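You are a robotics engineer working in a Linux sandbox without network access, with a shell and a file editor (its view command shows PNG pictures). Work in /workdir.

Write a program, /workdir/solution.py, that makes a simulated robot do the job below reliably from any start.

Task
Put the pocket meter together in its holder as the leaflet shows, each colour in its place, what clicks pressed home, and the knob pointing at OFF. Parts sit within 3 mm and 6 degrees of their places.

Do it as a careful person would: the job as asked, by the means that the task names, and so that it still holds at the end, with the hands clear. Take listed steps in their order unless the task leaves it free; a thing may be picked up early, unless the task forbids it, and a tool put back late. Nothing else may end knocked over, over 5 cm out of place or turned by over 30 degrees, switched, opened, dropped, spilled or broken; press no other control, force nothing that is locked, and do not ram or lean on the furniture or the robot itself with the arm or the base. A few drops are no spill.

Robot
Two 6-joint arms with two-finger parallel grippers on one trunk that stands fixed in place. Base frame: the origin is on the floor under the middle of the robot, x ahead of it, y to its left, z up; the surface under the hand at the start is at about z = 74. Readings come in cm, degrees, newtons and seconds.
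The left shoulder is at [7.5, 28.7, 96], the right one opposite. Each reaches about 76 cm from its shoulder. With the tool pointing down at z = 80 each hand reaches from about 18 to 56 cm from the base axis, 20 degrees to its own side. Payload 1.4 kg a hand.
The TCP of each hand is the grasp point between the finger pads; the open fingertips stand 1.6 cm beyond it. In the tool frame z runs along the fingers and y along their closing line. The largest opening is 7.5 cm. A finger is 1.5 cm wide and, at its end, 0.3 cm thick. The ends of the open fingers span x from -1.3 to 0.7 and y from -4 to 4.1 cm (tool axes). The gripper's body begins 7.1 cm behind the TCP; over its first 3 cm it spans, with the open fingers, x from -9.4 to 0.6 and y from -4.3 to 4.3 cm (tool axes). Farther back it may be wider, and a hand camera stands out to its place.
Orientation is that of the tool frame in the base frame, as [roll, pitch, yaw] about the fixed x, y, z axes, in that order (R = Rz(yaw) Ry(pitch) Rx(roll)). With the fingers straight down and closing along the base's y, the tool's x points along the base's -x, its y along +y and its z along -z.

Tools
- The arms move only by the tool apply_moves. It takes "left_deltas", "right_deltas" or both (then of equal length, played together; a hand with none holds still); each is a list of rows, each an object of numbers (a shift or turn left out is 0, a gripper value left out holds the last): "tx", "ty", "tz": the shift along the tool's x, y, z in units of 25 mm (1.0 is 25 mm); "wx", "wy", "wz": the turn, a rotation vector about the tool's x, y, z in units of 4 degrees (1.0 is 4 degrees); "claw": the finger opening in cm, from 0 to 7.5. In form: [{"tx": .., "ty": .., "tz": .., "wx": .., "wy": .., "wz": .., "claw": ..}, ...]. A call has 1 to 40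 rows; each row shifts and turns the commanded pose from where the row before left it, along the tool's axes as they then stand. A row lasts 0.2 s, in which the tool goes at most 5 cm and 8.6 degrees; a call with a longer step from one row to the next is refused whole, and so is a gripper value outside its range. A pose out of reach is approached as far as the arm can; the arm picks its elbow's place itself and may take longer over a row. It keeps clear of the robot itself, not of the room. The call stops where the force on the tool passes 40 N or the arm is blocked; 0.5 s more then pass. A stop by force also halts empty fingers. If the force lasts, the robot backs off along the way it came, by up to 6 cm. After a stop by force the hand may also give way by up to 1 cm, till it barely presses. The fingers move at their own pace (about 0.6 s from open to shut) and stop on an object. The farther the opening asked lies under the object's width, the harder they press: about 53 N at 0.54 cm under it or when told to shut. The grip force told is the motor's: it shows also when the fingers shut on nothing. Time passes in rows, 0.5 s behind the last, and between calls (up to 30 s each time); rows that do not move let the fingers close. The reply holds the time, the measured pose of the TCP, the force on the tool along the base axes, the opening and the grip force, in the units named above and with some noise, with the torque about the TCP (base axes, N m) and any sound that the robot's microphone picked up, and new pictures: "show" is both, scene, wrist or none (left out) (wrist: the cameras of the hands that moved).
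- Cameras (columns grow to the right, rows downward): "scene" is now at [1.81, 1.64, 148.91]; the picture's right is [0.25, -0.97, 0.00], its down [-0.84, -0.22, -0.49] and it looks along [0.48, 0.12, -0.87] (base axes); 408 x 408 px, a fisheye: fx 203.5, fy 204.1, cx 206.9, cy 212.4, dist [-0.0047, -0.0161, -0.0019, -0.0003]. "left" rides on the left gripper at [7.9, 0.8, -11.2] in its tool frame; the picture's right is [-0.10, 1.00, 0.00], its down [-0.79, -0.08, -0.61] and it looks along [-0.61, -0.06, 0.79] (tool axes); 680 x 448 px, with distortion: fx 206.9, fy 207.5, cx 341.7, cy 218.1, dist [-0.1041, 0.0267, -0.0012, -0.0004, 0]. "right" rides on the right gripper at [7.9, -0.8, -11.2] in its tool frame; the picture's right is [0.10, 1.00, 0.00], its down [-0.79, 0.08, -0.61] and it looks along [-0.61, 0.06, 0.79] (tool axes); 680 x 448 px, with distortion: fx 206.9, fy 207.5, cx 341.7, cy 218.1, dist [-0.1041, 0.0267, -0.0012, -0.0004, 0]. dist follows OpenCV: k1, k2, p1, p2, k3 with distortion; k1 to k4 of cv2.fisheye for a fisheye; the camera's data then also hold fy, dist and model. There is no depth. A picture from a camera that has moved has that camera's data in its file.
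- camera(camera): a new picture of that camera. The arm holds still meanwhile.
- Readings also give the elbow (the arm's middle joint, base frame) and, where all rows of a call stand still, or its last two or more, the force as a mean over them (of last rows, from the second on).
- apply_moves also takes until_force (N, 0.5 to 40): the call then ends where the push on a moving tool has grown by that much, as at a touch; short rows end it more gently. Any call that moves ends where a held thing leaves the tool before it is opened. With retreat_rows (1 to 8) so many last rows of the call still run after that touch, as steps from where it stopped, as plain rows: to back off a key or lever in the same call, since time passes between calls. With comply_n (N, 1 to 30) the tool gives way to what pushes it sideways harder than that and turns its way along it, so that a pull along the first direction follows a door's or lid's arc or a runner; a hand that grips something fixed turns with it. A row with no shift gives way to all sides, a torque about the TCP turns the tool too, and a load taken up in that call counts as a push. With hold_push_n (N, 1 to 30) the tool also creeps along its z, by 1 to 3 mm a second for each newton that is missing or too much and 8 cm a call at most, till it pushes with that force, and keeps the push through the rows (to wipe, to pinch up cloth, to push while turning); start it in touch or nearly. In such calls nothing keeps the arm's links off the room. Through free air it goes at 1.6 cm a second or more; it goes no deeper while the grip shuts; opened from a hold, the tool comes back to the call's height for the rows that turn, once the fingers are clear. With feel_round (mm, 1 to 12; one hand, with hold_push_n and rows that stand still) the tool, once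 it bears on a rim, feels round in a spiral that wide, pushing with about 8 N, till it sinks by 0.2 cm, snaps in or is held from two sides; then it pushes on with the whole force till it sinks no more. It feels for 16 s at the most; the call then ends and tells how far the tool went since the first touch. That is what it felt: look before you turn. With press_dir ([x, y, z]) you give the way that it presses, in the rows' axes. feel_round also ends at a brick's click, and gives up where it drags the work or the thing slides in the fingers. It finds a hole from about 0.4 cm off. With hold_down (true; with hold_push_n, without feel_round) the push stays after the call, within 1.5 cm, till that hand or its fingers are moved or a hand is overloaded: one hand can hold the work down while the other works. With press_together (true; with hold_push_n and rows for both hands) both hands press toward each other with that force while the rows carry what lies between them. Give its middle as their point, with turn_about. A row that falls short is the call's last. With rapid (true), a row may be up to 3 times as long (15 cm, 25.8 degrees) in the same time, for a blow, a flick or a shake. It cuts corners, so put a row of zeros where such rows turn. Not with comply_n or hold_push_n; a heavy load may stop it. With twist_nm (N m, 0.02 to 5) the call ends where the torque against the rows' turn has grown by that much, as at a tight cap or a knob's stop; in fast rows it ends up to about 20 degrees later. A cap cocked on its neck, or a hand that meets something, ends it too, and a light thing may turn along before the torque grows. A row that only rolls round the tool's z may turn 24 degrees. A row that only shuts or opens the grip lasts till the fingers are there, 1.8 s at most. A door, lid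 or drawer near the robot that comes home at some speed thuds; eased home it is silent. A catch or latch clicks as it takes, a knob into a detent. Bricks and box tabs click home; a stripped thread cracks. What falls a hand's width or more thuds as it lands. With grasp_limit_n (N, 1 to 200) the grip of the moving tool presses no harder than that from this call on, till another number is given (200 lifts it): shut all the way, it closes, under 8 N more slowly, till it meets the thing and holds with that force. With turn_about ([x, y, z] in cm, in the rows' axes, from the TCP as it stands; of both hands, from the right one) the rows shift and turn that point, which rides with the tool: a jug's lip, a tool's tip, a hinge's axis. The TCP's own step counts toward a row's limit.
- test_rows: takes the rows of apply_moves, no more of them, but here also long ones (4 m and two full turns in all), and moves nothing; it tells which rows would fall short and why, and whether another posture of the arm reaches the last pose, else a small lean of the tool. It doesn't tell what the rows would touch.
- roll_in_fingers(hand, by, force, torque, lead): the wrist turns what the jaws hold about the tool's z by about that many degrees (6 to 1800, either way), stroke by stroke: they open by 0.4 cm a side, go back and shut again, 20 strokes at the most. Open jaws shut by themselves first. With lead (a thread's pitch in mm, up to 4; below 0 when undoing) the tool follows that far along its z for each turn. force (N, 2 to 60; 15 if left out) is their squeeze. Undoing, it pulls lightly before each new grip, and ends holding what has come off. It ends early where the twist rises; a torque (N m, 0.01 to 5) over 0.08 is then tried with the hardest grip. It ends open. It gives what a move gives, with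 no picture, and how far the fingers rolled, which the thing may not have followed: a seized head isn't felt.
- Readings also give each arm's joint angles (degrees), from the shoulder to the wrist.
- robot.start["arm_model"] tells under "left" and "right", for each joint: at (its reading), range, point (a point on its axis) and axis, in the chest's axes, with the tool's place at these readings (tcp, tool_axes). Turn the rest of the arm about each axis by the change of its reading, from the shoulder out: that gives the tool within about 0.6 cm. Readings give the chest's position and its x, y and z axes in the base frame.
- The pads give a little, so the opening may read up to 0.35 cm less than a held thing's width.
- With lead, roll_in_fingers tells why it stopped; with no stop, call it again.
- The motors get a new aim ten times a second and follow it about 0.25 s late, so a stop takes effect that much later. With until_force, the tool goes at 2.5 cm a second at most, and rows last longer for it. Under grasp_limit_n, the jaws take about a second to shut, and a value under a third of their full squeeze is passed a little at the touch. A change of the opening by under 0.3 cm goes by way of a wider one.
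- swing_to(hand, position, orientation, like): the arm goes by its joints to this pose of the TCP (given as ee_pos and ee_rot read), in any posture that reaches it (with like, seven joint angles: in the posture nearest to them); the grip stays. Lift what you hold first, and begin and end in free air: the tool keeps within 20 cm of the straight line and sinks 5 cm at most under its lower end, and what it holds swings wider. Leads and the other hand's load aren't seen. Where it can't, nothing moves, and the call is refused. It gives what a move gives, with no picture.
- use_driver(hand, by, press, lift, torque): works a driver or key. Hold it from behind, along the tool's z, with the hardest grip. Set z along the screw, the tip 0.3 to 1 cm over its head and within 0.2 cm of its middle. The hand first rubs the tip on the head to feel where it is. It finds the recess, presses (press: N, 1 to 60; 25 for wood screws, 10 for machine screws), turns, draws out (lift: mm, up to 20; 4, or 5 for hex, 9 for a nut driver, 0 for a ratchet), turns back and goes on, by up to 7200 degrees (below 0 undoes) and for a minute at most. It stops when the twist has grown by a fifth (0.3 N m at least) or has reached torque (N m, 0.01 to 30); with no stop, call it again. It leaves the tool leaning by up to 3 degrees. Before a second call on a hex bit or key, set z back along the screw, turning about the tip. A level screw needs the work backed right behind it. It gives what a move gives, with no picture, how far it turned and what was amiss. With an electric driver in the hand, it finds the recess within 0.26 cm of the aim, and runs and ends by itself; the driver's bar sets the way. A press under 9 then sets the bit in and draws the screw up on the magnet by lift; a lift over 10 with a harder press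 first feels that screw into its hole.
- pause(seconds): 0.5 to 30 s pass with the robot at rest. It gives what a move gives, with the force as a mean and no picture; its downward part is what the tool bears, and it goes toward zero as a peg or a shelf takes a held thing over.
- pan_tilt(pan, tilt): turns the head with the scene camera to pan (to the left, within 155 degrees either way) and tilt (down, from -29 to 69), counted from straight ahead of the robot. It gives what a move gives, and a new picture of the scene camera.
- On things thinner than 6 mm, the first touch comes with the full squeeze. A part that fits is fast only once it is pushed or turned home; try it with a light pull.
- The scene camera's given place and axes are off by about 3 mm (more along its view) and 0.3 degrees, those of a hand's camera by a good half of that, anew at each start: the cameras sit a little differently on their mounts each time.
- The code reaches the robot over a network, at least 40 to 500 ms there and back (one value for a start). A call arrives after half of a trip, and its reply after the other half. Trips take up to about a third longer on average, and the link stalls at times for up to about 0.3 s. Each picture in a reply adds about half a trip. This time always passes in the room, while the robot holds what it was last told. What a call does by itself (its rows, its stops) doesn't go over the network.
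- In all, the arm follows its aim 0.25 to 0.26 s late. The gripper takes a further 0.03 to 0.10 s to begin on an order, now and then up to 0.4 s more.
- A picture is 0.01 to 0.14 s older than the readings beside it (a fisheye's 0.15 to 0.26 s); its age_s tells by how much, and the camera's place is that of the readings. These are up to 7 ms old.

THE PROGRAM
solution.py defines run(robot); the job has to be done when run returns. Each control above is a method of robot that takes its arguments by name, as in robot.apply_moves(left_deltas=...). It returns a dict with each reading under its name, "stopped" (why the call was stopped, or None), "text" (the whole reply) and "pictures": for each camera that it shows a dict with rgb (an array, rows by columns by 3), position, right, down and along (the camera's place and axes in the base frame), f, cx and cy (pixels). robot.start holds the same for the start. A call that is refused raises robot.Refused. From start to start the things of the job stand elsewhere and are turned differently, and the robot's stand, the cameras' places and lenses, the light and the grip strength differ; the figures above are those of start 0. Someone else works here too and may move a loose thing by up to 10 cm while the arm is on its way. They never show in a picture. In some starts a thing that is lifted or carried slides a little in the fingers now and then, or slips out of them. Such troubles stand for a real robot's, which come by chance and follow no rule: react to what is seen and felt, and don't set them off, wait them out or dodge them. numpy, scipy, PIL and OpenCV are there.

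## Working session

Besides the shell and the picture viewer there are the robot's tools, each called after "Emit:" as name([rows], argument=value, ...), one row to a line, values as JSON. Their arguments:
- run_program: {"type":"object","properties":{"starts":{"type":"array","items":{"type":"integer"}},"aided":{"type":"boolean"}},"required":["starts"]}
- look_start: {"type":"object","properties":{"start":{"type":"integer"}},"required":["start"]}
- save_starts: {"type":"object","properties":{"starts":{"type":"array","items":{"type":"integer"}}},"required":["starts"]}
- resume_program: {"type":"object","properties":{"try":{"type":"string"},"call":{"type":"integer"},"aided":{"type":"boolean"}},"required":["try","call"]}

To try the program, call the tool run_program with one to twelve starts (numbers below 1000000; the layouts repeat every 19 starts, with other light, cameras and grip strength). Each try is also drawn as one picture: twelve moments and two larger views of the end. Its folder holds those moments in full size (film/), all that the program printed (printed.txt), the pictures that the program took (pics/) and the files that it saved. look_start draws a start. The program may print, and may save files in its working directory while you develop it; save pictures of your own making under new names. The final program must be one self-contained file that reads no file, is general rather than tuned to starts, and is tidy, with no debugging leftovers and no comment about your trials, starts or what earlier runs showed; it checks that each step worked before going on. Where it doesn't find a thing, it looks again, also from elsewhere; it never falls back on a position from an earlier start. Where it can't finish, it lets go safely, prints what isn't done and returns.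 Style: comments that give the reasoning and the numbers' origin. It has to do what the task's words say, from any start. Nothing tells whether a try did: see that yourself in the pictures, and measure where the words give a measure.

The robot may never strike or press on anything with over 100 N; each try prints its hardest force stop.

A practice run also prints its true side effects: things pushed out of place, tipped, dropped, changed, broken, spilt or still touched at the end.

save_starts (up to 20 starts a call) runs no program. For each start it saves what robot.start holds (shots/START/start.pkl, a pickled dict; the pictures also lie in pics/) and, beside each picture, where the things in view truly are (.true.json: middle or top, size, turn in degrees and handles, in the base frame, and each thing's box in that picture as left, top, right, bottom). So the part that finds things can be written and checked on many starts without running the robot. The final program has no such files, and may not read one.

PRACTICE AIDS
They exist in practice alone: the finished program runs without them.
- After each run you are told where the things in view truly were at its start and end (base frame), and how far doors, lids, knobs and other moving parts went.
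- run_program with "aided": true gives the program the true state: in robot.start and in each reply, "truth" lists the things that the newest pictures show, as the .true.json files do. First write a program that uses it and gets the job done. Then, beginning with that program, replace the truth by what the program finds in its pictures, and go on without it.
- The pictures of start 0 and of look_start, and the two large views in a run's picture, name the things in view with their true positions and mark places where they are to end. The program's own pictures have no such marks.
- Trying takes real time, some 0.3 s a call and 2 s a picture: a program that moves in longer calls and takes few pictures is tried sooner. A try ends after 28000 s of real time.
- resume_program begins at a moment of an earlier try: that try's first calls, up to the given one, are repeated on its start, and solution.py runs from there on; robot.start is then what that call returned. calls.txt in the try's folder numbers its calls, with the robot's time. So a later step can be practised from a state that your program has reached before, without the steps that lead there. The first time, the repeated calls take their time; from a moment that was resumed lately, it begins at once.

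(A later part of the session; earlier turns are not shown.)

```bash
cd /workdir && cat src/a_head.py src/e_arm.py
```

```text
import contextlib
import copy
import itertools
import re

import cv2
import numpy as np
from scipy.linalg import block_diag
from scipy.ndimage import gaussian_filter1d
from scipy.spatial import ConvexHull
from scipy.spatial.transform import Rotation


# ---------------------------------------------------------------- poses (4 x 4; cm and degrees)

def pose(xyz=(0, 0, 0), turn=(0, 0, 0)):
    """A pose from a shift and a rotation vector."""
    T = np.eye(4)
    T[:3, :3] = cv2.Rodrigues(np.radians(np.asarray(turn, float)))[0]
    T[:3, 3] = xyz
    return T


def flat(x, y, z, yaw=0.0):
    return pose((x, y, z), (0, 0, yaw))


def inv(T):
    out = np.eye(4)
    out[:3, :3] = T[:3, :3].T
    out[:3, 3] = -T[:3, :3].T @ T[:3, 3]
    return out


def apply(T, points):
    return np.asarray(points, float) @ T[:3, :3].T + T[:3, 3]


def rotvec(R):
    return np.degrees(Rotation.from_matrix(R[:3, :3]).as_rotvec())


def gap(T, ref):
    """How T lies from ref: shift and rotation vector, both along the common frame's axes."""
    return np.r_[T[:3, 3] - ref[:3, 3], rotvec(T[:3, :3] @ ref[:3, :3].T)]


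def nudge(T, step):
    """The inverse of gap: T shifted, and turned about its own origin."""
    out = pose(T[:3, 3] + step[:3], step[3:])
    out[:3, :3] = out[:3, :3] @ T[:3, :3]
    return out


def yaw_of(T):
    return np.degrees(np.arctan2(T[1, 0] - T[0, 1], T[0, 0] + T[1, 1]))


def tilt_of(T):
    return np.degrees(np.arccos(np.clip(T[2, 2], -1, 1)))


def wrap(angle, period=360.0):
    return (angle + period / 2) % period - period / 2


def norm(v):
    return float(np.linalg.norm(v))


# ---------------------------------------------------------------- the arms
# Six joints: shoulder pan and lift, elbow, wrist pitch, yaw and roll. Lengths and ranges are those
# of robot.start['arm_model'], but the elbow is kept 14 degrees short of stretched.

LIMITS = np.array([(-148, 173), (-88, 118), (28, 175), (-88, 88), (2, 178), (-118, 118)], float)
UPPER_ARM, FOREARM, BEND = 26.4, np.hypot(24.5, 6.0), np.arctan2(6.0, 24.5)
WRIST_TO_TOOL = pose((0, 0, 0), (0, 90, 0)) @ pose((4.4, 0, 16.63))

# Measured on the arms, for each joint. A motor stays where it is while its command lies within
# FRICTION (degrees) of SAG from it. Once it slides, it comes to rest SCATTER from where it should.
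FRICTION = np.array([0.4, 1.55, 0.9, 0.7, 0.75, 0.7])
SAG = np.array([0, -0.27, -0.25, 0.15, 0, 0])
SCATTER = np.array([0.1, 0.15, 0.3, 0.2, 0.1, 0.1])
PLAY = np.array([0.2, 0, 0, 0, 0, 0])       # how far a motor may stray without taking its link along
TRAILING = np.array([0, 0, 0, 0.7, 0.7, 0.7])       # rows of its speed that it trails beyond the common delay
STIFFNESS = np.array([140, 140, 140, 17.5, 17.5, 17.5])     # N cm a degree
LIFT, PITCH, YAW, ROLL = 1, 3, 4, 5
ONLY_LIFT = np.eye(6)[LIFT]

# What sets the true hand apart from its readings: the motors' zeros (6), a shift of the whole arm
# (3), and a rest that holds only near the posture where it was seen (6).
REST = np.array([0.15, 0.15, 0.15, 0.3, 0.3, 0.3])
ERROR_SIZES = np.r_[np.full(6, 2.0), np.full(3, 1.0), REST]


def shoulder(sign):
    return np.array([6.0, 30.0 * sign, 96.0])


def forward(sign, q):
    pitch = q[1] + q[2] - 90 + q[3]
    a, b, c = np.radians(q[1]), np.radians(q[1] + q[2]) - BEND, np.radians(pitch)
    out = 2 + UPPER_ARM * np.sin(a) + FOREARM * np.sin(b) + 7.4 * np.cos(c)
    up = UPPER_ARM * np.cos(a) + FOREARM * np.cos(b) - 7.4 * np.sin(c)
    return (flat(*shoulder(sign), -sign * q[0]) @ pose((out, 0, up), (0, pitch, 0))
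            @ flat(0, 0, 0, sign * (q[4] - 90)) @ pose(turn=(-sign * q[5], 0, 0)) @ WRIST_TO_TOOL)


def inverse(sign, T):
    """The joint angles for a pose of the tool; beyond reach the elbow comes out stretched."""
    wrist = T @ inv(WRIST_TO_TOOL)
    x, y, z = wrist[:3, 3] - shoulder(sign)
    pan = np.degrees(np.arctan2(y, x))
    M = flat(0, 0, 0, -pan) @ wrist
    pitch, yaw, roll = np.arctan2(-M[2, 0], M[0, 0]), np.arcsin(np.clip(M[1, 0], -1, 1)), np.arctan2(-M[1, 2], M[1, 1])
    out, up = np.hypot(x, y) - 2 - 7.4 * np.cos(pitch), z + 7.4 * np.sin(pitch)
    fold = np.arccos(np.clip((out ** 2 + up ** 2 - UPPER_ARM ** 2 - FOREARM ** 2) / (2 * UPPER_ARM * FOREARM), -1, 1))
    lift = np.arctan2(out, up) - np.arctan2(FOREARM * np.sin(fold), UPPER_ARM + FOREARM * np.cos(fold))
    return np.r_[-sign * pan, np.degrees([lift, fold + BEND, pitch + np.pi / 2 - lift - fold - BEND,
                                         np.pi / 2 + sign * yaw, -sign * roll])]


def slopes(function, x):
    """How a pose changes with each of the numbers that it depends on."""
    T = function(x)
    return np.array([gap(function(x + 0.01 * e), T) / 0.01 for e in np.eye(len(x))]).T


def hand(xyz, yaw=0.0, lean=0.0):
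    """A pose of the tool: fingers down, tips leaning out towards yaw, the camera on the other side."""
    return flat(*xyz, yaw) @ pose(turn=(0, 180 - lean, 0))


def hand_bodies(width):
    return [(SHAPES[side], flat(0, side * width / 2, 0)) for side in SIDES] + [(SHAPES['palm'], np.eye(4))]


def raised(T, by):
    return flat(0, 0, by) @ T


def eased(count):
    """Shares of a way, for a move that starts and ends gently."""
    s = np.arange(1, count + 1) / count
    return s - 0.6 * np.sin(2 * np.pi * s) / (2 * np.pi)


class Interrupted(Exception):
    """A move did not go as commanded."""


class Dropped(Interrupted):
    """The load has left the fingers."""


class Arm:
    """One arm. Poses that go in and out are true ones, as far as its camera has taught it."""

    def __init__(self, robot, side):
        self.robot, self.side, self.sign = robot, side, 1 if side == 'left' else -1
        self.errors, self.spread = np.zeros(15), np.diag(ERROR_SIZES ** 2)
        self.sag, self.drag = SAG.copy(), np.zeros(6)       # drag: friction beyond what was expected
        self.angles = np.delete(robot.start[side + '_joint angles'], 2)
        self.held = self.grip = None    # the thing in the fingers, and its pose in the tool's frame
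        self.snapped = False            # whether the last thing heard was a part clicking home
        self.astray = False             # whether the robot's command may differ from self.aim
        self.take(robot.start)
        self.aim, self.seen_at = forward(self.sign, self.motors), self.angles
        self.mount = self.find_mount(View(robot.start['pictures'][side]))

    def find_mount(self, view):
        """The camera's pose in the tool's frame, corrected by where the fingers show."""
        view.T = inv(self.aim) @ view.T
        fingers = [Thing(side, flat(0, side * self.width / 2, 0)) for side in SIDES]
        backdrop = Thing('table', pose((0, 0, 12), (180, 0, 0)))
        adjust(view, fingers, [Thing('palm', np.eye(4)), backdrop], (view.T, 0.2 ** 2 * np.eye(6)))
        log('mount', self.side, view.T[:3, 3], mean_score(fingers))  #DBG
        return view.T

    def bodies(self):
        """Hand and load in the tool's frame."""
        return hand_bodies(self.width) + ([(self.held.shape, self.grip)] if self.held else [])

    # ---- readings and true poses

    def take(self, reply):
        """Notes a reply. The joint angles are rounded to 0.1 degrees, so the tool's place refines them."""
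        self.listen(reply)
        q = np.delete(reply[self.side + '_joint angles'], 2)
        weighted = 5 * slopes(lambda q: forward(self.sign, q), q)[:3]
        miss = 5 * (reply[self.side + '_ee_pos'] - forward(self.sign, q)[:3, 3])
        self.motors = q + np.linalg.solve(weighted.T @ weighted + np.eye(6), weighted.T @ miss)
        self.angles = np.clip(self.angles, self.motors - PLAY, self.motors + PLAY)
        self.width = reply[self.side + '_gripper_width']
        self.reply = reply  #DBG

    def listen(self, reply):
        for sound in re.findall('snap|pop', reply.get('heard', '')):
            self.snapped = sound == 'snap'

    def fade(self, q):
        return np.exp(-0.5 * (norm(q - self.seen_at) / 20) ** 2)

    def place(self, q=None, errors=None):
        """The tool's true pose, now or at other joint angles."""
        errors = self.errors if errors is None else errors
        q = self.angles if q is None else q
        return nudge(pose(errors[6:9]) @ forward(self.sign, q + errors[:6]), errors[9:] * self.fade(q))

    def load(self):
        return self.place() @ self.grip

    def joints(self, T):
        """The joint angles at which the tool truly has the pose T."""
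        T = pose(-self.errors[6:9]) @ T
        rest = self.errors[9:] * self.fade(inverse(self.sign, T) - self.errors[:6])
        return inverse(self.sign, nudge(T, -rest)) - self.errors[:6]

    def room(self, T):
        """Degrees left to the nearest joint limit. None are left where camera or gripper would come
        near the space that the robot keeps free round its stand (x < 19, z < 89 as read)."""
        q = self.joints(T)
        x, _, z = apply(forward(self.sign, q), [self.mount[:3, 3], (-9.4, 4.3, -7.1), (-9.4, -4.3, -7.1)]).T
        return min((q - LIMITS[:, 0]).min(), (LIMITS[:, 1] - q).min()) if ((x > 20.5) | (z > 90.5)).all() else -1.0

    def picture(self):
        """A picture, the camera's expected pose and its covariance: the first half of a Kalman step."""
        reply = self.robot.camera(camera=self.side)
        self.listen(reply)
        view = View(reply['pictures'][self.side])
        keep = np.r_[np.ones(9), np.full(6, self.fade(self.angles))]
        self.errors, self.spread = self.errors * keep, self.spread * np.outer(keep, keep)
        self.spread[9:, 9:] += np.diag(REST ** 2 * (1.1 - keep[9:] ** 2))
        self.seen_at = self.angles
        self.effect = slopes(lambda errors: self.place(errors=errors) @ self.mount, self.errors)
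        view.T, view.spread = self.place() @ self.mount, self.effect @ self.spread @ self.effect.T
        view.riders = [(shape, inv(self.mount) @ T) for shape, T in self.bodies()]
        return view

    def learn(self, view):
        """The second half: takes in where the picture puts the camera."""
        expected = self.effect @ self.spread @ self.effect.T
        gain = self.spread @ self.effect.T @ np.linalg.inv(expected)
        for _ in range(2):
            self.errors = self.errors + gain @ gap(view.T, self.place() @ self.mount)
        self.spread = self.spread - gain @ (expected - view.spread) @ gain.T

    # ---- moving

    def send(self, commands, claw=None, **options):
        """Commands the motors through angles, one set a row, or more rows where a step is too long."""
        rows = []
        for aim in [forward(self.sign, q) for q in commands] or [self.aim]:
            step = gap(aim, self.aim)
            count = int(max(norm(step[:3]) / 4.8, norm(step[3:]) / 8.3)) + 1
            for _ in range(count):
                local = np.r_[step[:3] @ self.aim[:3, :3] / 2.5, step[3:] @ self.aim[:3, :3] / 4] / count
                rows.append(dict(zip(('tx', 'ty', 'tz', 'wx', 'wy', 'wz'), map(float, local.round(6)))))
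                self.aim = nudge(self.aim, step / count)
        if claw is not None:
            rows[0]['claw'] = float(np.clip(claw, 0, 7.5))
        for first in range(0, len(rows), 40):
            reply = self.robot.apply_moves(**{self.side + '_deltas': rows[first:first + 40]}, **options)
            self.take(reply)
            if reply['stopped']:
                self.aim = forward(self.sign, self.motors)      # a stop sets the command to the reading
                raise (Dropped if 'left the tool' in reply['stopped'] else Interrupted)(reply['stopped'])
            if not self.astray and any('out of reach' in key for key in reply):
                self.astray = True
                raise Interrupted('a pose was out of reach')

    def swing(self, T):
        """Through free air by the robot's own planner; this also tells the command anew."""
        q = self.joints(T)
        aim = forward(self.sign, q)
        angles = Rotation.from_matrix(aim[:3, :3]).as_euler('xyz', degrees=True)
        self.take(self.robot.swing_to(hand=self.side, position=aim[:3, 3].tolist(), orientation=angles.tolist(),
                                      like=np.insert(q, 2, 0).tolist()))
        self.aim, self.angles, self.astray = aim, self.motors, False

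    def friction(self):
        """The shoulder's friction grows with the load that it bears."""
        return FRICTION + self.drag + 0.96 * (np.sin(np.radians(self.motors[LIFT])) - 0.7) * ONLY_LIFT

    def follow(self, path, free=True, **options):
        """Takes the joints through a list of angles. One that is to turn is commanded ahead by its
        friction. The others get the command at which friction holds them best, and so do all at the
        end of a move through free air; what that move is missed by is made good in later ones."""
        before, sense, commands = self.angles, np.zeros(6), []
        for last, q in zip([before] + path + path[-1:], path + path[-1:] * 2):
            sense = np.clip(sense + (q - last) / 0.05, -1, 1)
            commands.append(q + self.sag + sense * self.friction() + TRAILING * (q - last))
        self.send(commands + [q + self.sag] * free, **options)
        self.angles = np.where(np.abs(sense) == 1, self.motors, self.angles)
        miss = q - self.angles
        log('    follow', self.side, len(commands), 'step', q - before, 'miss', miss, 'sag', self.sag, 'drag', self.drag)  #DBG
        if free:
            stuck = (np.ptp([before] + path, axis=0) < 1.5) & (np.abs(self.angles - before) < 0.05)     # it lacked more than it shows
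            lack = np.clip(miss + stuck * sense * SCATTER, -0.8, 0.8) * (np.abs(sense) == 1)
            self.sag, self.drag = self.sag + 0.2 * lack, self.drag + 0.12 * lack * sense

    def line(self, start, end, pace):
        """Joint angles along a straight way, at most `pace` cm a row. The hand turns about the
        upright in the sense that the wrist's range allows, so that a level load stays level."""
        q0, q1 = self.joints(start), self.joints(end)
        between = [forward(self.sign, q0 + s * (q1 - q0)) for s in np.linspace(0, 1, 7)]
        yaw = sum(yaw_of(b @ inv(a)) for a, b in zip(between, between[1:]))
        yaw += wrap(yaw_of(end @ inv(start)) - yaw)
        step = gap(nudge(end, np.array([0, 0, 0, 0, 0, -yaw])), start)
        count = int(1.6 * max(norm(step[:3]) / pace, np.hypot(norm(step[3:]), yaw) / (2 * pace))) + 1
        return [self.joints(nudge(nudge(start, s * step), np.array([0, 0, 0, 0, 0, s * yaw]))) for s in eased(count)]

    def through(self, poses, pace=4.0, **options):
        """Straight from pose to pose. A joint that would turn by less than it scatters is left alone."""
        q = self.angles
        path = [q for a, b in zip([self.place()] + poses, poses) for q in self.line(a, b, pace)]
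        needed = np.ptp([q] + path, axis=0) > 1.5 * SCATTER
        self.follow([np.where(needed, angles, q) for angles in path], **options)

    def turns_to(self, T, frame, heading):
        """The turns of shoulder and wrist that bring a frame on the tool to T's place and, if it is
        off by more than `heading` degrees, to its yaw. The elbow, which scatters most, has no part."""
        q = self.angles
        J, miss = slopes(lambda q: self.place(q) @ frame, q), gap(T, self.place() @ frame)
        rows, joints = [0, 1, 2, 5], [LIFT, PITCH, YAW, ROLL]
        count = 4 if abs(miss[5]) > heading else 3
        turns = np.zeros(6)
        turns[joints[:count]] = np.linalg.solve(J[np.ix_(rows[:count], joints[:count])], miss[rows[:count]])
        return turns, np.abs(turns) * np.linalg.norm(J[:3], axis=0)

    def trim(self, T, frame, within, heading, rise=np.inf):
        """Pulses single joints, each till what it can put right is under `within` cm (the shoulder:
        under `rise`). The others stay put meanwhile. Tells whether anything had to move."""
        for count in range(10):
            turns, shifts = self.turns_to(T, frame, heading)
            limits = np.array([np.inf, rise, np.inf, within, within, 0]) * (1 + 0.1 * count)
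            log('   trim', turns, shifts)  #DBG
            if not (shifts > limits).any():
                break
            self.follow([self.angles + turns * (shifts > limits)])
        return count > 0

    def push(self, about, force):
        """How far beyond the angles `about` the motors must be commanded to push straight down."""
        return -force * slopes(self.place, about)[2] / np.radians(1) / STIFFNESS

    def sink(self, T, entry, force):
        """Lowers the load to T and pushes lightly. Till the load is past `entry` the shoulder turns alone,
        which can't scatter it sideways; then the wrist keeps its way straight. Gives the angles at T."""
        q = self.angles
        J = slopes(lambda q: self.place(q) @ self.grip, q)[:3]
        inside = q + ONLY_LIFT * (T[2, 3] + max(entry - 0.15, 0) - self.load()[2, 3]) / J[2, LIFT]
        home = inside.copy()
        home[[LIFT, PITCH]] += np.linalg.lstsq(J[:, [LIFT, PITCH]], gap(T, self.place(inside) @ self.grip)[:3], rcond=None)[0]
        stops = [q, inside, home, home + self.push(home, force) * ONLY_LIFT]
        self.follow([q for a, b in zip(stops, stops[1:]) for q in np.linspace(a, b, int(abs(b - a)[LIFT] / 0.3) + 2)[1:]], False)
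        return home

    def press(self, about, force):
        push, start = self.push(about, force), inverse(self.sign, self.aim)
        end = about + self.sag + push + np.clip(push / 0.1, -1, 1) * self.friction()
        try:
            self.send(list(np.linspace(start, end, 5)[1:]) + [end] * 2)
        except Interrupted:     # the jolt of a part that shoots home may stop the call
            if self.astray:
                raise

    def ease(self):
        """Takes a push off but for what friction holds, some 4 N: the least pull would undo a click."""
        self.send([self.angles + self.sag])

    def claw(self, width, **options):
        self.send([], width, **options)
```

```bash
cd /workdir && cat src/f_bench.py src/g_plan.py
```

```text
# ---------------------------------------------------------------- what lies where

LYING = (0.3, 0.3, 0.02, 0.3, 0.3, 10)                  # doubt about a new pose on a known support
ANYHOW = (0.3, 0.3, 0.15, 12, 12, 12)                   # and on an unknown one
CREEP = np.diag(np.square((0.01, 0.01, 0.001, 0.01, 0.01, 0.1)))       # added between two pictures


class Failure(Exception):
    """A step can't be done."""


def upright_turns(name):
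    period = 15 if name in ROUND else 180 if name in TWO_WAY else 360
    return [flat(0, 0, 0, yaw) for yaw in range(0, period, 15)]


def heights(bodies, points, sense=1):
    """The top of the bodies over points, or (sense -1) their underside; infinite beside them."""
    eye = np.r_[points.mean(0)[:2], TABLE + sense * 3000]
    rays = np.c_[points[:, :2], np.full(len(points), TABLE)] - eye
    rays /= np.linalg.norm(rays, axis=1)[:, None]
    return eye[2] + rays[:, 2] * cast(bodies, eye, rays)[0]


def lift_to_rest(shape, T, bodies):
    """By how much a shape must rise to rest on the bodies; it takes the lowest place within 2 mm."""
    steps = np.arange(-shape.radius, shape.radius, max(0.15, shape.radius / 25))
    points = apply(T, shape.middle) + np.stack(np.meshgrid(steps, steps, [0]), -1).reshape(-1, 3)
    under = heights([(shape, T)], points, -1)
    points, under = points[np.isfinite(under)], under[np.isfinite(under)]
    return min((heights(bodies, points + (x, y, 0)).clip(TABLE) - under).max() for x in (-0.2, 0, 0.2) for y in (-0.2, 0, 0.2))


class Bench:
    """The things on the table. Its frame is the base frame as the scene camera places the holder."""

    def __init__(self):
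        self.things = {'table': Thing('table', flat(40, 0, TABLE))}

    def __getitem__(self, name):
        return self.things[name]

    def but(self, *names):
        return [thing for name, thing in self.things.items() if name not in names and not thing.missed]

    def find_furniture(self, view, name, centre, reach):
        """Holder, parts boards and leaflet stand on the table and roughly face the robot."""
        shape, others = SHAPES[name], self.but(name)
        turns = [flat(0, 0, 0, yaw) for yaw in range(-30, 31, 6)]
        for merit, T in hunt(view, bodies_of(others), shape, turns, np.r_[centre[:2], TABLE + shape.middle[2]], reach)[:1]:
            thing = Thing(name, T, (1, 1, 1e-3, 1e-3, 1e-3, 5))
            adjust(view, [thing], others, rounds=((4, 3), (2, 2)))
            log('furniture', name, merit, thing.score, thing.T[:3, 3], yaw_of(thing.T))  #DBG
            if thing.score > 0.4:
                # The scene camera is good to some 3 mm and a degree between neighbouring things.
                thing.spread = np.diag(np.square((0.3, 0.3, 1e-3, 1e-3, 1e-3, 1.5)))
                self.things[name] = thing

    def furnish(self, view):
        """Enters the furniture that a picture of the scene camera shows; tells whether that is all."""
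        view.balance(bodies_of(self.but()), np.array([40, 20, TABLE]))
        if 'holder' not in self.things:
            self.find_furniture(view, 'holder', np.array([45, 8]), 22)
        if 'holder' in self.things:
            holder = self['holder']
            holder.spread, self['table'].T = 1e-6 * np.eye(6), holder.T
            # The parts boards lie to the holder's right and left, and the leaflet stands behind it.
            for name, side, reach in (('mat', (-3, -17, 0), 12), ('tray', (-3, 17, 0), 12), ('leaflet', (29, 4, 0), 20)):
                if name not in self.things:
                    self.find_furniture(view, name, apply(holder.T, side), reach)
        return all(name in self.things for name in FURNITURE + ('leaflet',))

    def trust(self, name):
        return self[name].trust if name in self.things and not self[name].missed else 0.0

    def seated(self, name):
        return name in self.things and self[name].seated

    def leaflet_gap(self, points):
        """How far the nearest of some points lies outside the leaflet's stand, at least."""
        if 'leaflet' not in self.things:
            return np.inf
        planes = SHAPES['leaflet'].solids[0].planes
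        return (apply(inv(self['leaflet'].T), points) @ planes[:, :3].T + planes[:, 3]).max(1).min()

    def loose(self):
        return [thing for thing in self.but() if thing.name in ON_MAT + ON_TRAY and not thing.seated]

    def set_down(self, view, name, T):
        """Moves a pose along the line of sight until the part rests on what stands fast."""
        shape = SHAPES[name]
        fast = bodies_of(self.but(name, *[thing.name for thing in self.loose()]))
        for _ in range(3):
            sight = apply(T, shape.middle) - view.T[:3, 3]
            T = pose(sight * lift_to_rest(shape, T, fast) / sight[2]) @ T
        return T

    def find(self, view, name, centre, reach):
        """Searches a picture for a part within reach of a point on the table, and enters it."""
        shape, others = SHAPES[name], self.but(name)
        loose = bodies_of([thing for thing in self.loose() if thing.name != name])
        home = self['tray' if name in ON_TRAY else 'mat']
        found = []
        for merit, T in hunt(view, bodies_of(others), shape, upright_turns(name), np.r_[centre[:2], home.T[2, 3] + 0.8 + shape.middle[2]], reach):
            # Off its own parts board a find has to be twice as clear.
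            at_home = (np.abs(apply(inv(home.T), T[:3, 3])) < home.shape.size / 2)[:2].all()
            found.append((merit if at_home else merit / 2, T))
        tried = []
        for merit, T in sorted(found, key=lambda entry: -entry[0])[:20]:
            if len(tried) == 5 or merit < 0.55 * max([m for m, _ in tried], default=0):
                break
            T = self.set_down(view, name, T)
            sight = apply(T, shape.middle) - view.T[:3, 3]
            if cast(loose, view.T[:3, 3], sight[None] / norm(sight))[2][0] < 0 \
                    and all(norm(gap(T, t.T)[:2]) > 0.6 or abs(gap(T, t.T)[5]) > 25 for _, t in tried):
                tried.append((merit, Thing(name, T, LYING)))
                adjust(view, [tried[-1][1]], others, rounds=((4, 3), (2, 2)))
        if not tried:
            log('find', name, 'nothing')  #DBG
            return False
        merit, best = max(tried, key=lambda entry: entry[1].score + entry[0])
        best = self.settle(view, best)
        log('find', name, 'merit', merit, 'score', best.score, best.points, best.T[:3, 3], yaw_of(best.T), tilt_of(best.T), np.round([(m, t.score) for m, t in tried], 2).tolist())  #DBG
        best.trust = best.score + merit
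        if best.score < 0.5 or best.trust < max(0.9, self.trust(name)):
            return False
        self.things[name] = best
        return True

    def settle(self, view, best):
        """Tries whether a part leans on something, or lies the other way round."""
        name, others, level = best.name, self.but(best.name), best
        if best.score < 0.65 and best.points > 80 and name in ON_MAT:
            middle = apply(level.T, level.shape.middle)
            for tilt in ((0, 0), (20, 0), (-20, 0), (0, 20), (0, -20)):
                thing = Thing(name, pose(middle, (*tilt, 0)) @ pose(-middle) @ level.T, ANYHOW)
                adjust(view, [thing], others, rounds=((6, 4), (4, 3)))
                thing = Thing(name, self.set_down(view, name, thing.T), ANYHOW)
                adjust(view, [thing], others, rounds=((3, 2),))
                if thing.score > max(best.score, level.score + 0.15):
                    best = thing
        if name not in ROUND + TWO_WAY:
            flipped = best.T @ flat(*2 * best.shape.middle[:2], 0, 180)
            around = apply(best.T, best.shape.points)
            if misfit(view, bodies_of(others) + [(best.shape, flipped)], around) < misfit(view, bodies_of(others + [best]), around):
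                best = Thing(name, flipped, LYING if tilt_of(flipped) < 3 else ANYHOW)
                adjust(view, [best], others, rounds=((4, 3), (2, 2)))
        return best

    def align(self, view):
        """Coarse: moves the view so that the furniture appears where it stands."""
        best, start = (-1, view.T), view.T
        for name in sorted(FURNITURE, key=lambda name: norm(self[name].T[:3, 3] - start[:3, 3]))[:2]:
            view.T, thing = start, self[name]
            for _, T in hunt(view, bodies_of([self['table']]), thing.shape, [flat(0, 0, 0, yaw_of(thing.T) + a) for a in range(-12, 13, 4)],
                             apply(thing.T, thing.shape.middle), 7)[:1]:
                view.T = thing.T @ inv(T) @ start
                copies = [Thing(name, self[name].T, (0.2, 0.2, 1e-3, 1e-3, 1e-3, 1)) for name in FURNITURE]
                adjust(view, copies, self.but(*FURNITURE), (view.T, np.diag(np.square((2, 2, 2, 4, 4, 4)))), ((12, 8), (5, 3)))
                best = max(best, (mean_score(copies), view.T), key=lambda entry: entry[0])
        view.T = best[1]

    def look(self, arm, push=0):
        """Takes a picture with a hand's camera and corrects the arm and the things in view. A push
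        bends the arm by about 0.25 mm a newton, which it must not learn."""
        view = arm.picture()
        view.T, spread = camera = raised(view.T, 0.025 * push), view.spread + bool(push) * np.diag(np.square(2 * REST))
        view.balance(bodies_of(self.but()), apply(arm.place(), (0, 0, 4)) * (1, 1, 0) + (0, 0, TABLE))
        near = [thing for thing in self.but('table', 'leaflet')
                if norm(thing.T[:3, 3] - view.T[:3, 3]) < 24 + 2 * thing.shape.radius]
        # How far the picture may lie from what is expected, in pixels at 20 cm.
        doubt = view.focal[0] * np.sqrt(np.trace(spread[:3, :3]) / 400 + np.radians(1) ** 2 * np.trace(spread[3:, 3:]))
        fits = []
        for coarse in (doubt > 10, doubt <= 10):
            view.T, copies = camera[0], [copy.copy(thing) for thing in near]
            for thing in copies:
                thing.spread = thing.spread + CREEP * (thing.name != 'holder')
            if coarse:
                self.align(view)
            adjust(view, copies, self.but(*[thing.name for thing in near]), camera,
                   ((9, 6), (4, 3), (2, 2)) if doubt > 3 else ((5, 3), (2, 2)))
            fits.append((mean_score([thing for thing in copies if thing.name in FURNITURE or thing.seated]), view.T, view.spread, copies))
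            log('look', arm.side, 'doubt', doubt, 'score', fits[-1][0], 'off', gap(view.T @ inv(arm.mount), camera[0] @ inv(arm.mount)), {t.name: (round(t.score, 2), t.points) for t in copies if t.score < 0.55 and t.points > 9})  #DBG
            if fits[-1][0] > 0.62:      # a right fit shows three quarters of the edges or so
                break
        score, view.T, view.spread, copies = max(fits, key=lambda fit: fit[0])
        if score < 0.4:
            return None
        self.things.update({thing.name: thing for thing in copies})
        if not push:
            arm.learn(view)
        self.review(view, [thing for thing in copies if thing.name not in FURNITURE])
        return view

    def review(self, view, things):
        """Looks for parts that are not where they were: first nudged, then moved by up to 11 cm."""
        for old in things:
            if old.score > 0.5 or old.points < 25:
                continue
            if old.seated:
                thing = Thing(old.name, old.T, (0.1, 0.1, 0.2, 2, 2, 2))
                adjust(view, [thing], self.but(old.name), rounds=((5, 3), (2, 2)))
                log('review seated', old.name, old.score, thing.score, gap(thing.T, old.T))  #DBG
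                if thing.score > max(0.55, old.score + 0.12):
                    old.T, old.spread = thing.T, thing.spread
                continue
            thing = Thing(old.name, old.T, LYING if tilt_of(old.T) < 3 else ANYHOW)
            adjust(view, [thing], self.but(old.name), rounds=((7, 4), (3, 2)))
            thing = self.settle(view, thing)
            log('review', old.name, old.score, thing.score, gap(thing.T, old.T))  #DBG
            if thing.score > max(0.55, old.score + 0.1):
                thing.trust, self.things[old.name] = old.trust, thing
            elif old.score < 0.33:
                old.missed = True
                self.find(view, old.name, old.T[:3, 3], 11)

    def fit_load(self, view, arm, sigma):
        """Measures the held part against the camera. Gives it as a thing in the tool's frame."""
        tool, riders = view.T @ inv(arm.mount), view.riders
        thing = Thing(arm.held.name, tool @ arm.grip)
        axes = block_diag(tool[:3, :3], tool[:3, :3])
        thing.spread = axes @ np.diag(np.square(sigma)) @ axes.T
        view.riders = riders[:3]
        # The fingers leave a quarter to a half of the light between them; 3 cm away all is back.
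        darkest = min(0.2 + 0.07 * arm.width, 0.45)
        view.shade = lambda points: np.interp(apply(inv(tool), points)[:, 0], (0, 1, 3), (darkest, 0.58, 1))
        adjust(view, [thing], self.but(), rounds=((6, 4), (3, 2), (2,)) if max(sigma) > 3 else ((3, 2), (2,)))
        view.riders, view.shade, thing.T = riders, None, inv(tool) @ thing.T
        return thing


def mean_score(things):
    return sum(thing.score * thing.points for thing in things) / max(sum(thing.points for thing in things), 30)


# ---------------------------------------------------------------- where each part belongs, and how it is held

class Part:
    """base, seat: the thing that it goes on, and where on that
    entry: how far above its seat it first meets something that it must fit
    point, depth: its spot between the pads, and how far the fingertips reach below that
    widths: its width for each yaw of the hand that has faces to grip
    shifts: how far along its faces the fingers may be set"""

    def __init__(self, base, seat, entry, point, depth, widths, shifts=(0,), clicks=True):
        self.base, self.seat, self.entry, self.clicks = base, pose(seat), entry, clicks
        self.point, self.depth, self.widths, self.shifts = point, depth, widths, shifts
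        self.mouth = min(entry, 0.68) - 0.13        # below this it is past the rim; the battery's ribs are 0.68 high

    def tool(self, yaw, lean, shift):
        """The tool's pose in the part's frame. The more it leans, the nearer the part lies to the
        fingertips' lower corner, so that the pads still cover it."""
        x = 0.008 * lean
        drop = (0.6 - abs(x)) * abs(np.sin(np.radians(lean)))
        z = FINGER[0, 0] - (self.depth - drop) / np.cos(np.radians(lean))
        return flat(*self.point, yaw) @ hand((shift, 0, 0), 0, lean) @ pose((-x, 0, -z))


def all_round(diameter):
    return dict.fromkeys(range(0, 360, 15), diameter)


# In the leaflet's order, with its colours and sides.
PARTS = {
    'battery': Part('holder', (-3.0, 0, 0.81), 2.25, (0, 0, 1.25), 0.55, {0: 4.9, 90: 2.62, 180: 4.9, 270: 2.62}),
    'board': Part('holder', (0, 0, 2.62), 0.45, (0.6, 0, 0.7), 0.4, all_round(0.68), clicks=False),
    'white fuse': Part('board', (-3.39, 1.3, 0.56), 0.45, (0, 0, 0.31), 0.27, {0: 0.6, 180: 0.6}, (0, -0.12, -0.24, -0.36)),
    'orange fuse': Part('board', (-3.39, -1.3, 0.56), 0.45, (0, 0, 0.31), 0.27, {0: 0.6, 180: 0.6}, (0, -0.12, -0.24, -0.36)),
    'white button': Part('board', (6.6, 1.3, 1.0), 0.56, (0, 0, 0.85), 0.45, all_round(1.08)),
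    'black button': Part('board', (6.6, -1.3, 1.0), 0.56, (0, 0, 0.85), 0.45, all_round(1.08)),
    'rotor': Part('board', (0.6, 0, 0.18), 0.95, (0, 0, 0.97), 0.42, all_round(1.55), clicks=False),
    'display': Part('board', (4.2, 0, 0.16), 0.35, (0, 0, 0.95), 0.35, {0: 4.4, 90: 2.4, 180: 4.4, 270: 2.4}, clicks=False),
    'front shell': Part('holder', (0, 0, 2.8), 0.85, (0, 0, 1.2), 0.6, {0: 6.0, 180: 6.0}),
    'knob': Part('front shell', (0.58, 0, 1.15), 0.65, (0, 0, 1.7), 0.42, {0: 0.9, 90: 2.8, 180: 0.9, 270: 2.8}),
    'black collar': Part('front shell', (-6.6, 1.3, 1.8), 0.62, (0, 0, 0.65), 0.35, all_round(1.56)),
    'red collar': Part('front shell', (-6.6, -1.3, 1.8), 0.62, (0, 0, 0.65), 0.35, all_round(1.56)),
}
LEANS = (-24, -18, -12, -6, 0, 8, 16, 24, 30, 36)
TRAVEL = TABLE + 7.5        # the finished meter, the tallest thing in the way, stands 6.1 high
RELAY_COST = 12             # what setting a part down on the way counts for, against cramped grips
MARGINS, MARGIN_COSTS = (0, 0.08, 0.16, 0.24, 0.32), (np.inf, 20, 8, 3, 1, 0)
FINGER_POINTS = np.array([(x, y, z) for a, b, count in ((0, 1, 14), (1, 2, 8))
                          for z, x0, x1, y0, y1 in np.linspace(FINGER[a], FINGER[b], count)
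                          for x in np.linspace(x0, x1, 9) for y in (y0, y1)])
# Corners of the gripper's body, the camera and the wrist.
HAND_POINTS = np.array([(x, s * y, z) for s in SIDES for x, y, z in
                        ((-9.4, 5.0, -6.5), (0.9, 5.0, -6.5), (-9.4, 6.5, -12), (10.5, 3.0, -9.5), (-9.4, 4.5, -22))])


def symmetries(name):
    return range(0, 360, 15 if name in ROUND else 180 if name in TWO_WAY else 360)


def aloft(T, bodies):
    """The tool's pose raised so that hand and load clear all on the table."""
    return raised(T, max(0, TRAVEL - min(apply(T @ own, shape.points)[:, 2].min() for shape, own in bodies)))


def relief(bodies, xs, ys):
    """Heights above the table over a grid."""
    points = np.stack(np.meshgrid(xs, ys, [0], indexing='ij'), -1).reshape(-1, 3)
    return np.maximum(heights(bodies, points) - TABLE, -9).reshape(len(xs), len(ys))


def round_patch(radius):
    return cv2.getStructuringElement(cv2.MORPH_ELLIPSE, (2 * round(radius) + 1,) * 2)


class Site:
    """A pose of a part, and what it costs to have a hand on it there. The surroundings are kept
    as heights along the part's own upright, since that is the way the fingers come and go."""
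    CELL, HALF = 0.08, 80

    def __init__(self, bench, name, T, entry=0.0):
        self.name, self.part, self.T, self.entry = name, PARTS[name], T, entry
        self.bench, self.strains, self.squeezes = bench, {}, {}
        level = flat(0, 0, TABLE) @ inv(T)
        steps = self.CELL * np.arange(-self.HALF, self.HALF + 1)
        top = relief([(thing.shape, level @ thing.T) for thing in bench.things.values() if thing.name != name], steps, steps)
        self.reliefs = [cv2.dilate(top, round_patch(margin / self.CELL)) + min(margin, 0.1) for margin in MARGINS]

    def cost(self, arm, grip, width):
        """For a grip (yaw, lean, shift), with the fingers so far open."""
        if (arm, grip) not in self.strains:
            self.strains[arm, grip] = self.strain(arm, self.part.tool(*grip))
        if np.isinf(self.strains[arm, grip]):
            return np.inf
        if (grip, width) not in self.squeezes:
            self.squeezes[grip, width] = self.squeeze(self.part.tool(*grip), width)
        return self.strains[arm, grip] + self.squeezes[grip, width]

    def squeeze(self, H, width):
        points = apply(H, np.vstack([(FINGER_POINTS + (0, width / 2, 0)) * (1, side, 1) for side in SIDES]))
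        i, j = (points[:, :2] / self.CELL + self.HALF).round().astype(int).clip(0, 2 * self.HALF).T
        return MARGIN_COSTS[sum((points[:, 2] > top[i, j]).all() for top in self.reliefs)]

    def strain(self, arm, H):
        """An arm likes room to its joints' limits, a bent elbow and a straight wrist."""
        T = self.T @ H
        room = arm.room(T)
        if room < 3:
            return np.inf
        room = min(room, arm.room(aloft(T, [(SHAPES[self.name], inv(H))])) + 2)
        corners = apply(T, HAND_POINTS)
        if room < 3 or corners[:, 2].min() < TRAVEL - 2.5 or self.bench.leaflet_gap(corners) < 1.0:
            return np.inf
        q = arm.joints(T)
        return (max(0, 14 - room) / 4) ** 2 + (max(0, 65 - q[2]) / 15) ** 2 + (q[5] / 70) ** 2 + ((q[4] - 90) / 25) ** 2


class Plan:
    """The cheapest way for one arm to take a part at one site and to put it down at another,
    where it lies turned against them by `turns`. H is the tool's pose in the part's frame.
    final: the goal is the part's seat; entered: it is in there already and only wants pressing."""
    final = entered = False

    def __init__(self, arms, source, target, turns=(0, 0)):
        part, self.cost, self.source, self.target = source.part, np.inf, source, target
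        for arm, lean, shift in itertools.product(arms, LEANS, part.shifts):
            # At about 12 degrees of lean the wrist stands right over the fingertips.
            own = ((lean - 12) / 12) ** 2 + 3 * abs(shift)
            for yaw, width in part.widths.items():
                taking, spare = min((price + source.cost(arm, ((yaw + turns[0]) % 360, lean, shift), width + spare), spare)
                                    for spare, price in ((1.0, 0), (0.7, 1), (0.4, 4)))
                if own + taking >= self.cost:
                    continue
                putting, spin = min((target.cost(arm, ((yaw + turns[1] + spin) % 360, lean, shift), width + 0.2), spin)
                                    for spin in symmetries(source.name))
                if own + taking + putting < self.cost:
                    self.cost, self.arm, self.H = own + taking + putting, arm, part.tool(yaw, lean, shift)
                    self.spin, self.grip = flat(0, 0, 0, turns[1] + spin), ((yaw + turns[1] + spin) % 360, lean, shift)
                    self.goal, self.first_grip = target.T @ self.spin, ((yaw + turns[0]) % 360, lean, shift)
                    self.width, self.opening = width, width + spare
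                    self.info = (arm.side, round(self.cost, 1), 'yaw', round(yaw_of(source.T) + yaw) % 360, round(yaw_of(self.goal) + yaw) % 360, 'lean', lean, spare, shift, self.goal[:3, 3].round(1))  #DBG

    def turn_back(self):
        """Makes the place where the part was taken its goal."""
        self.final, self.target, self.grip, self.goal = False, self.source, self.first_grip, self.source.T


def resting_places(bench, name):
    """Free level spots on the table or the parts boards, first those that both arms reach best,
    as (extra cost, site). The knob stands best in its ring; elsewhere it balances on its stem."""
    cell = 0.25
    xs, ys = np.arange(26, 56, cell), np.arange(-20, 24, cell)
    top = relief(bodies_of([thing for thing in bench.things.values() if thing.name != name]), xs, ys)
    patch = round_patch((np.hypot(*SHAPES[name].size[:2]) / 2 + 0.7) / cell)
    free = (cv2.dilate(top, patch) - cv2.erode(top, patch) < 0.05) & (top > -0.1) & (top < 0.9)
    spots = []
    for i, j in sorted(np.argwhere(free), key=lambda ij: np.hypot(xs[ij[0]] - 39, 0.7 * ys[ij[1]])):
        if len(spots) < 5 and all(np.hypot(xs[i] - x, ys[j] - y) > 5 for x, y, _ in spots):
            spots.append((xs[i], ys[j], TABLE + top[i, j]))
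    places = [(10 * (name == 'knob'), Site(bench, name, pose(spot))) for spot in spots]
    in_ring = bench['mat'].T @ pose((*RING, 0.88))
    if name == 'knob' and all(norm(gap(thing.T, in_ring)[:2]) > thing.shape.radius + 1.5
                              for thing in bench.loose() if thing.name != name):
        places.append((0, Site(bench, name, in_ring, 0.68)))
    return places


def make_plan(bench, arms, name):
    """Straight to the seat if that comes easy; else to a place where the part can be taken anew."""
    part = PARTS[name]
    source, seat = Site(bench, name, bench[name].T, 0.7), Site(bench, name, bench[part.base].T @ part.seat, part.entry)
    x, y, z = gap(source.T, seat.T)[:3]
    entered = part.clicks and bench[name].pressed and np.hypot(x, y) < 0.3 and z < part.mouth + 0.1
    best = Plan(arms, source, source if entered else seat)
    best.final, best.entered, least = True, entered, best.cost
    if least > RELAY_COST + 2 and name in ON_MAT and not entered:
        for extra, place in resting_places(bench, name):
            for turn in range(0, symmetries(name).step, 15):
                first = Plan(arms, source, place, (0, turn))
                if first.cost + extra + RELAY_COST < least:
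                    total = first.cost + extra + RELAY_COST + Plan(arms, place, seat, (turn, 0)).cost
                    if total < least:
                        best, least = first, total
    best.total = least  #DBG
    if np.isinf(least):
        raise Failure('no arm can take it from where it lies')
    return best
```

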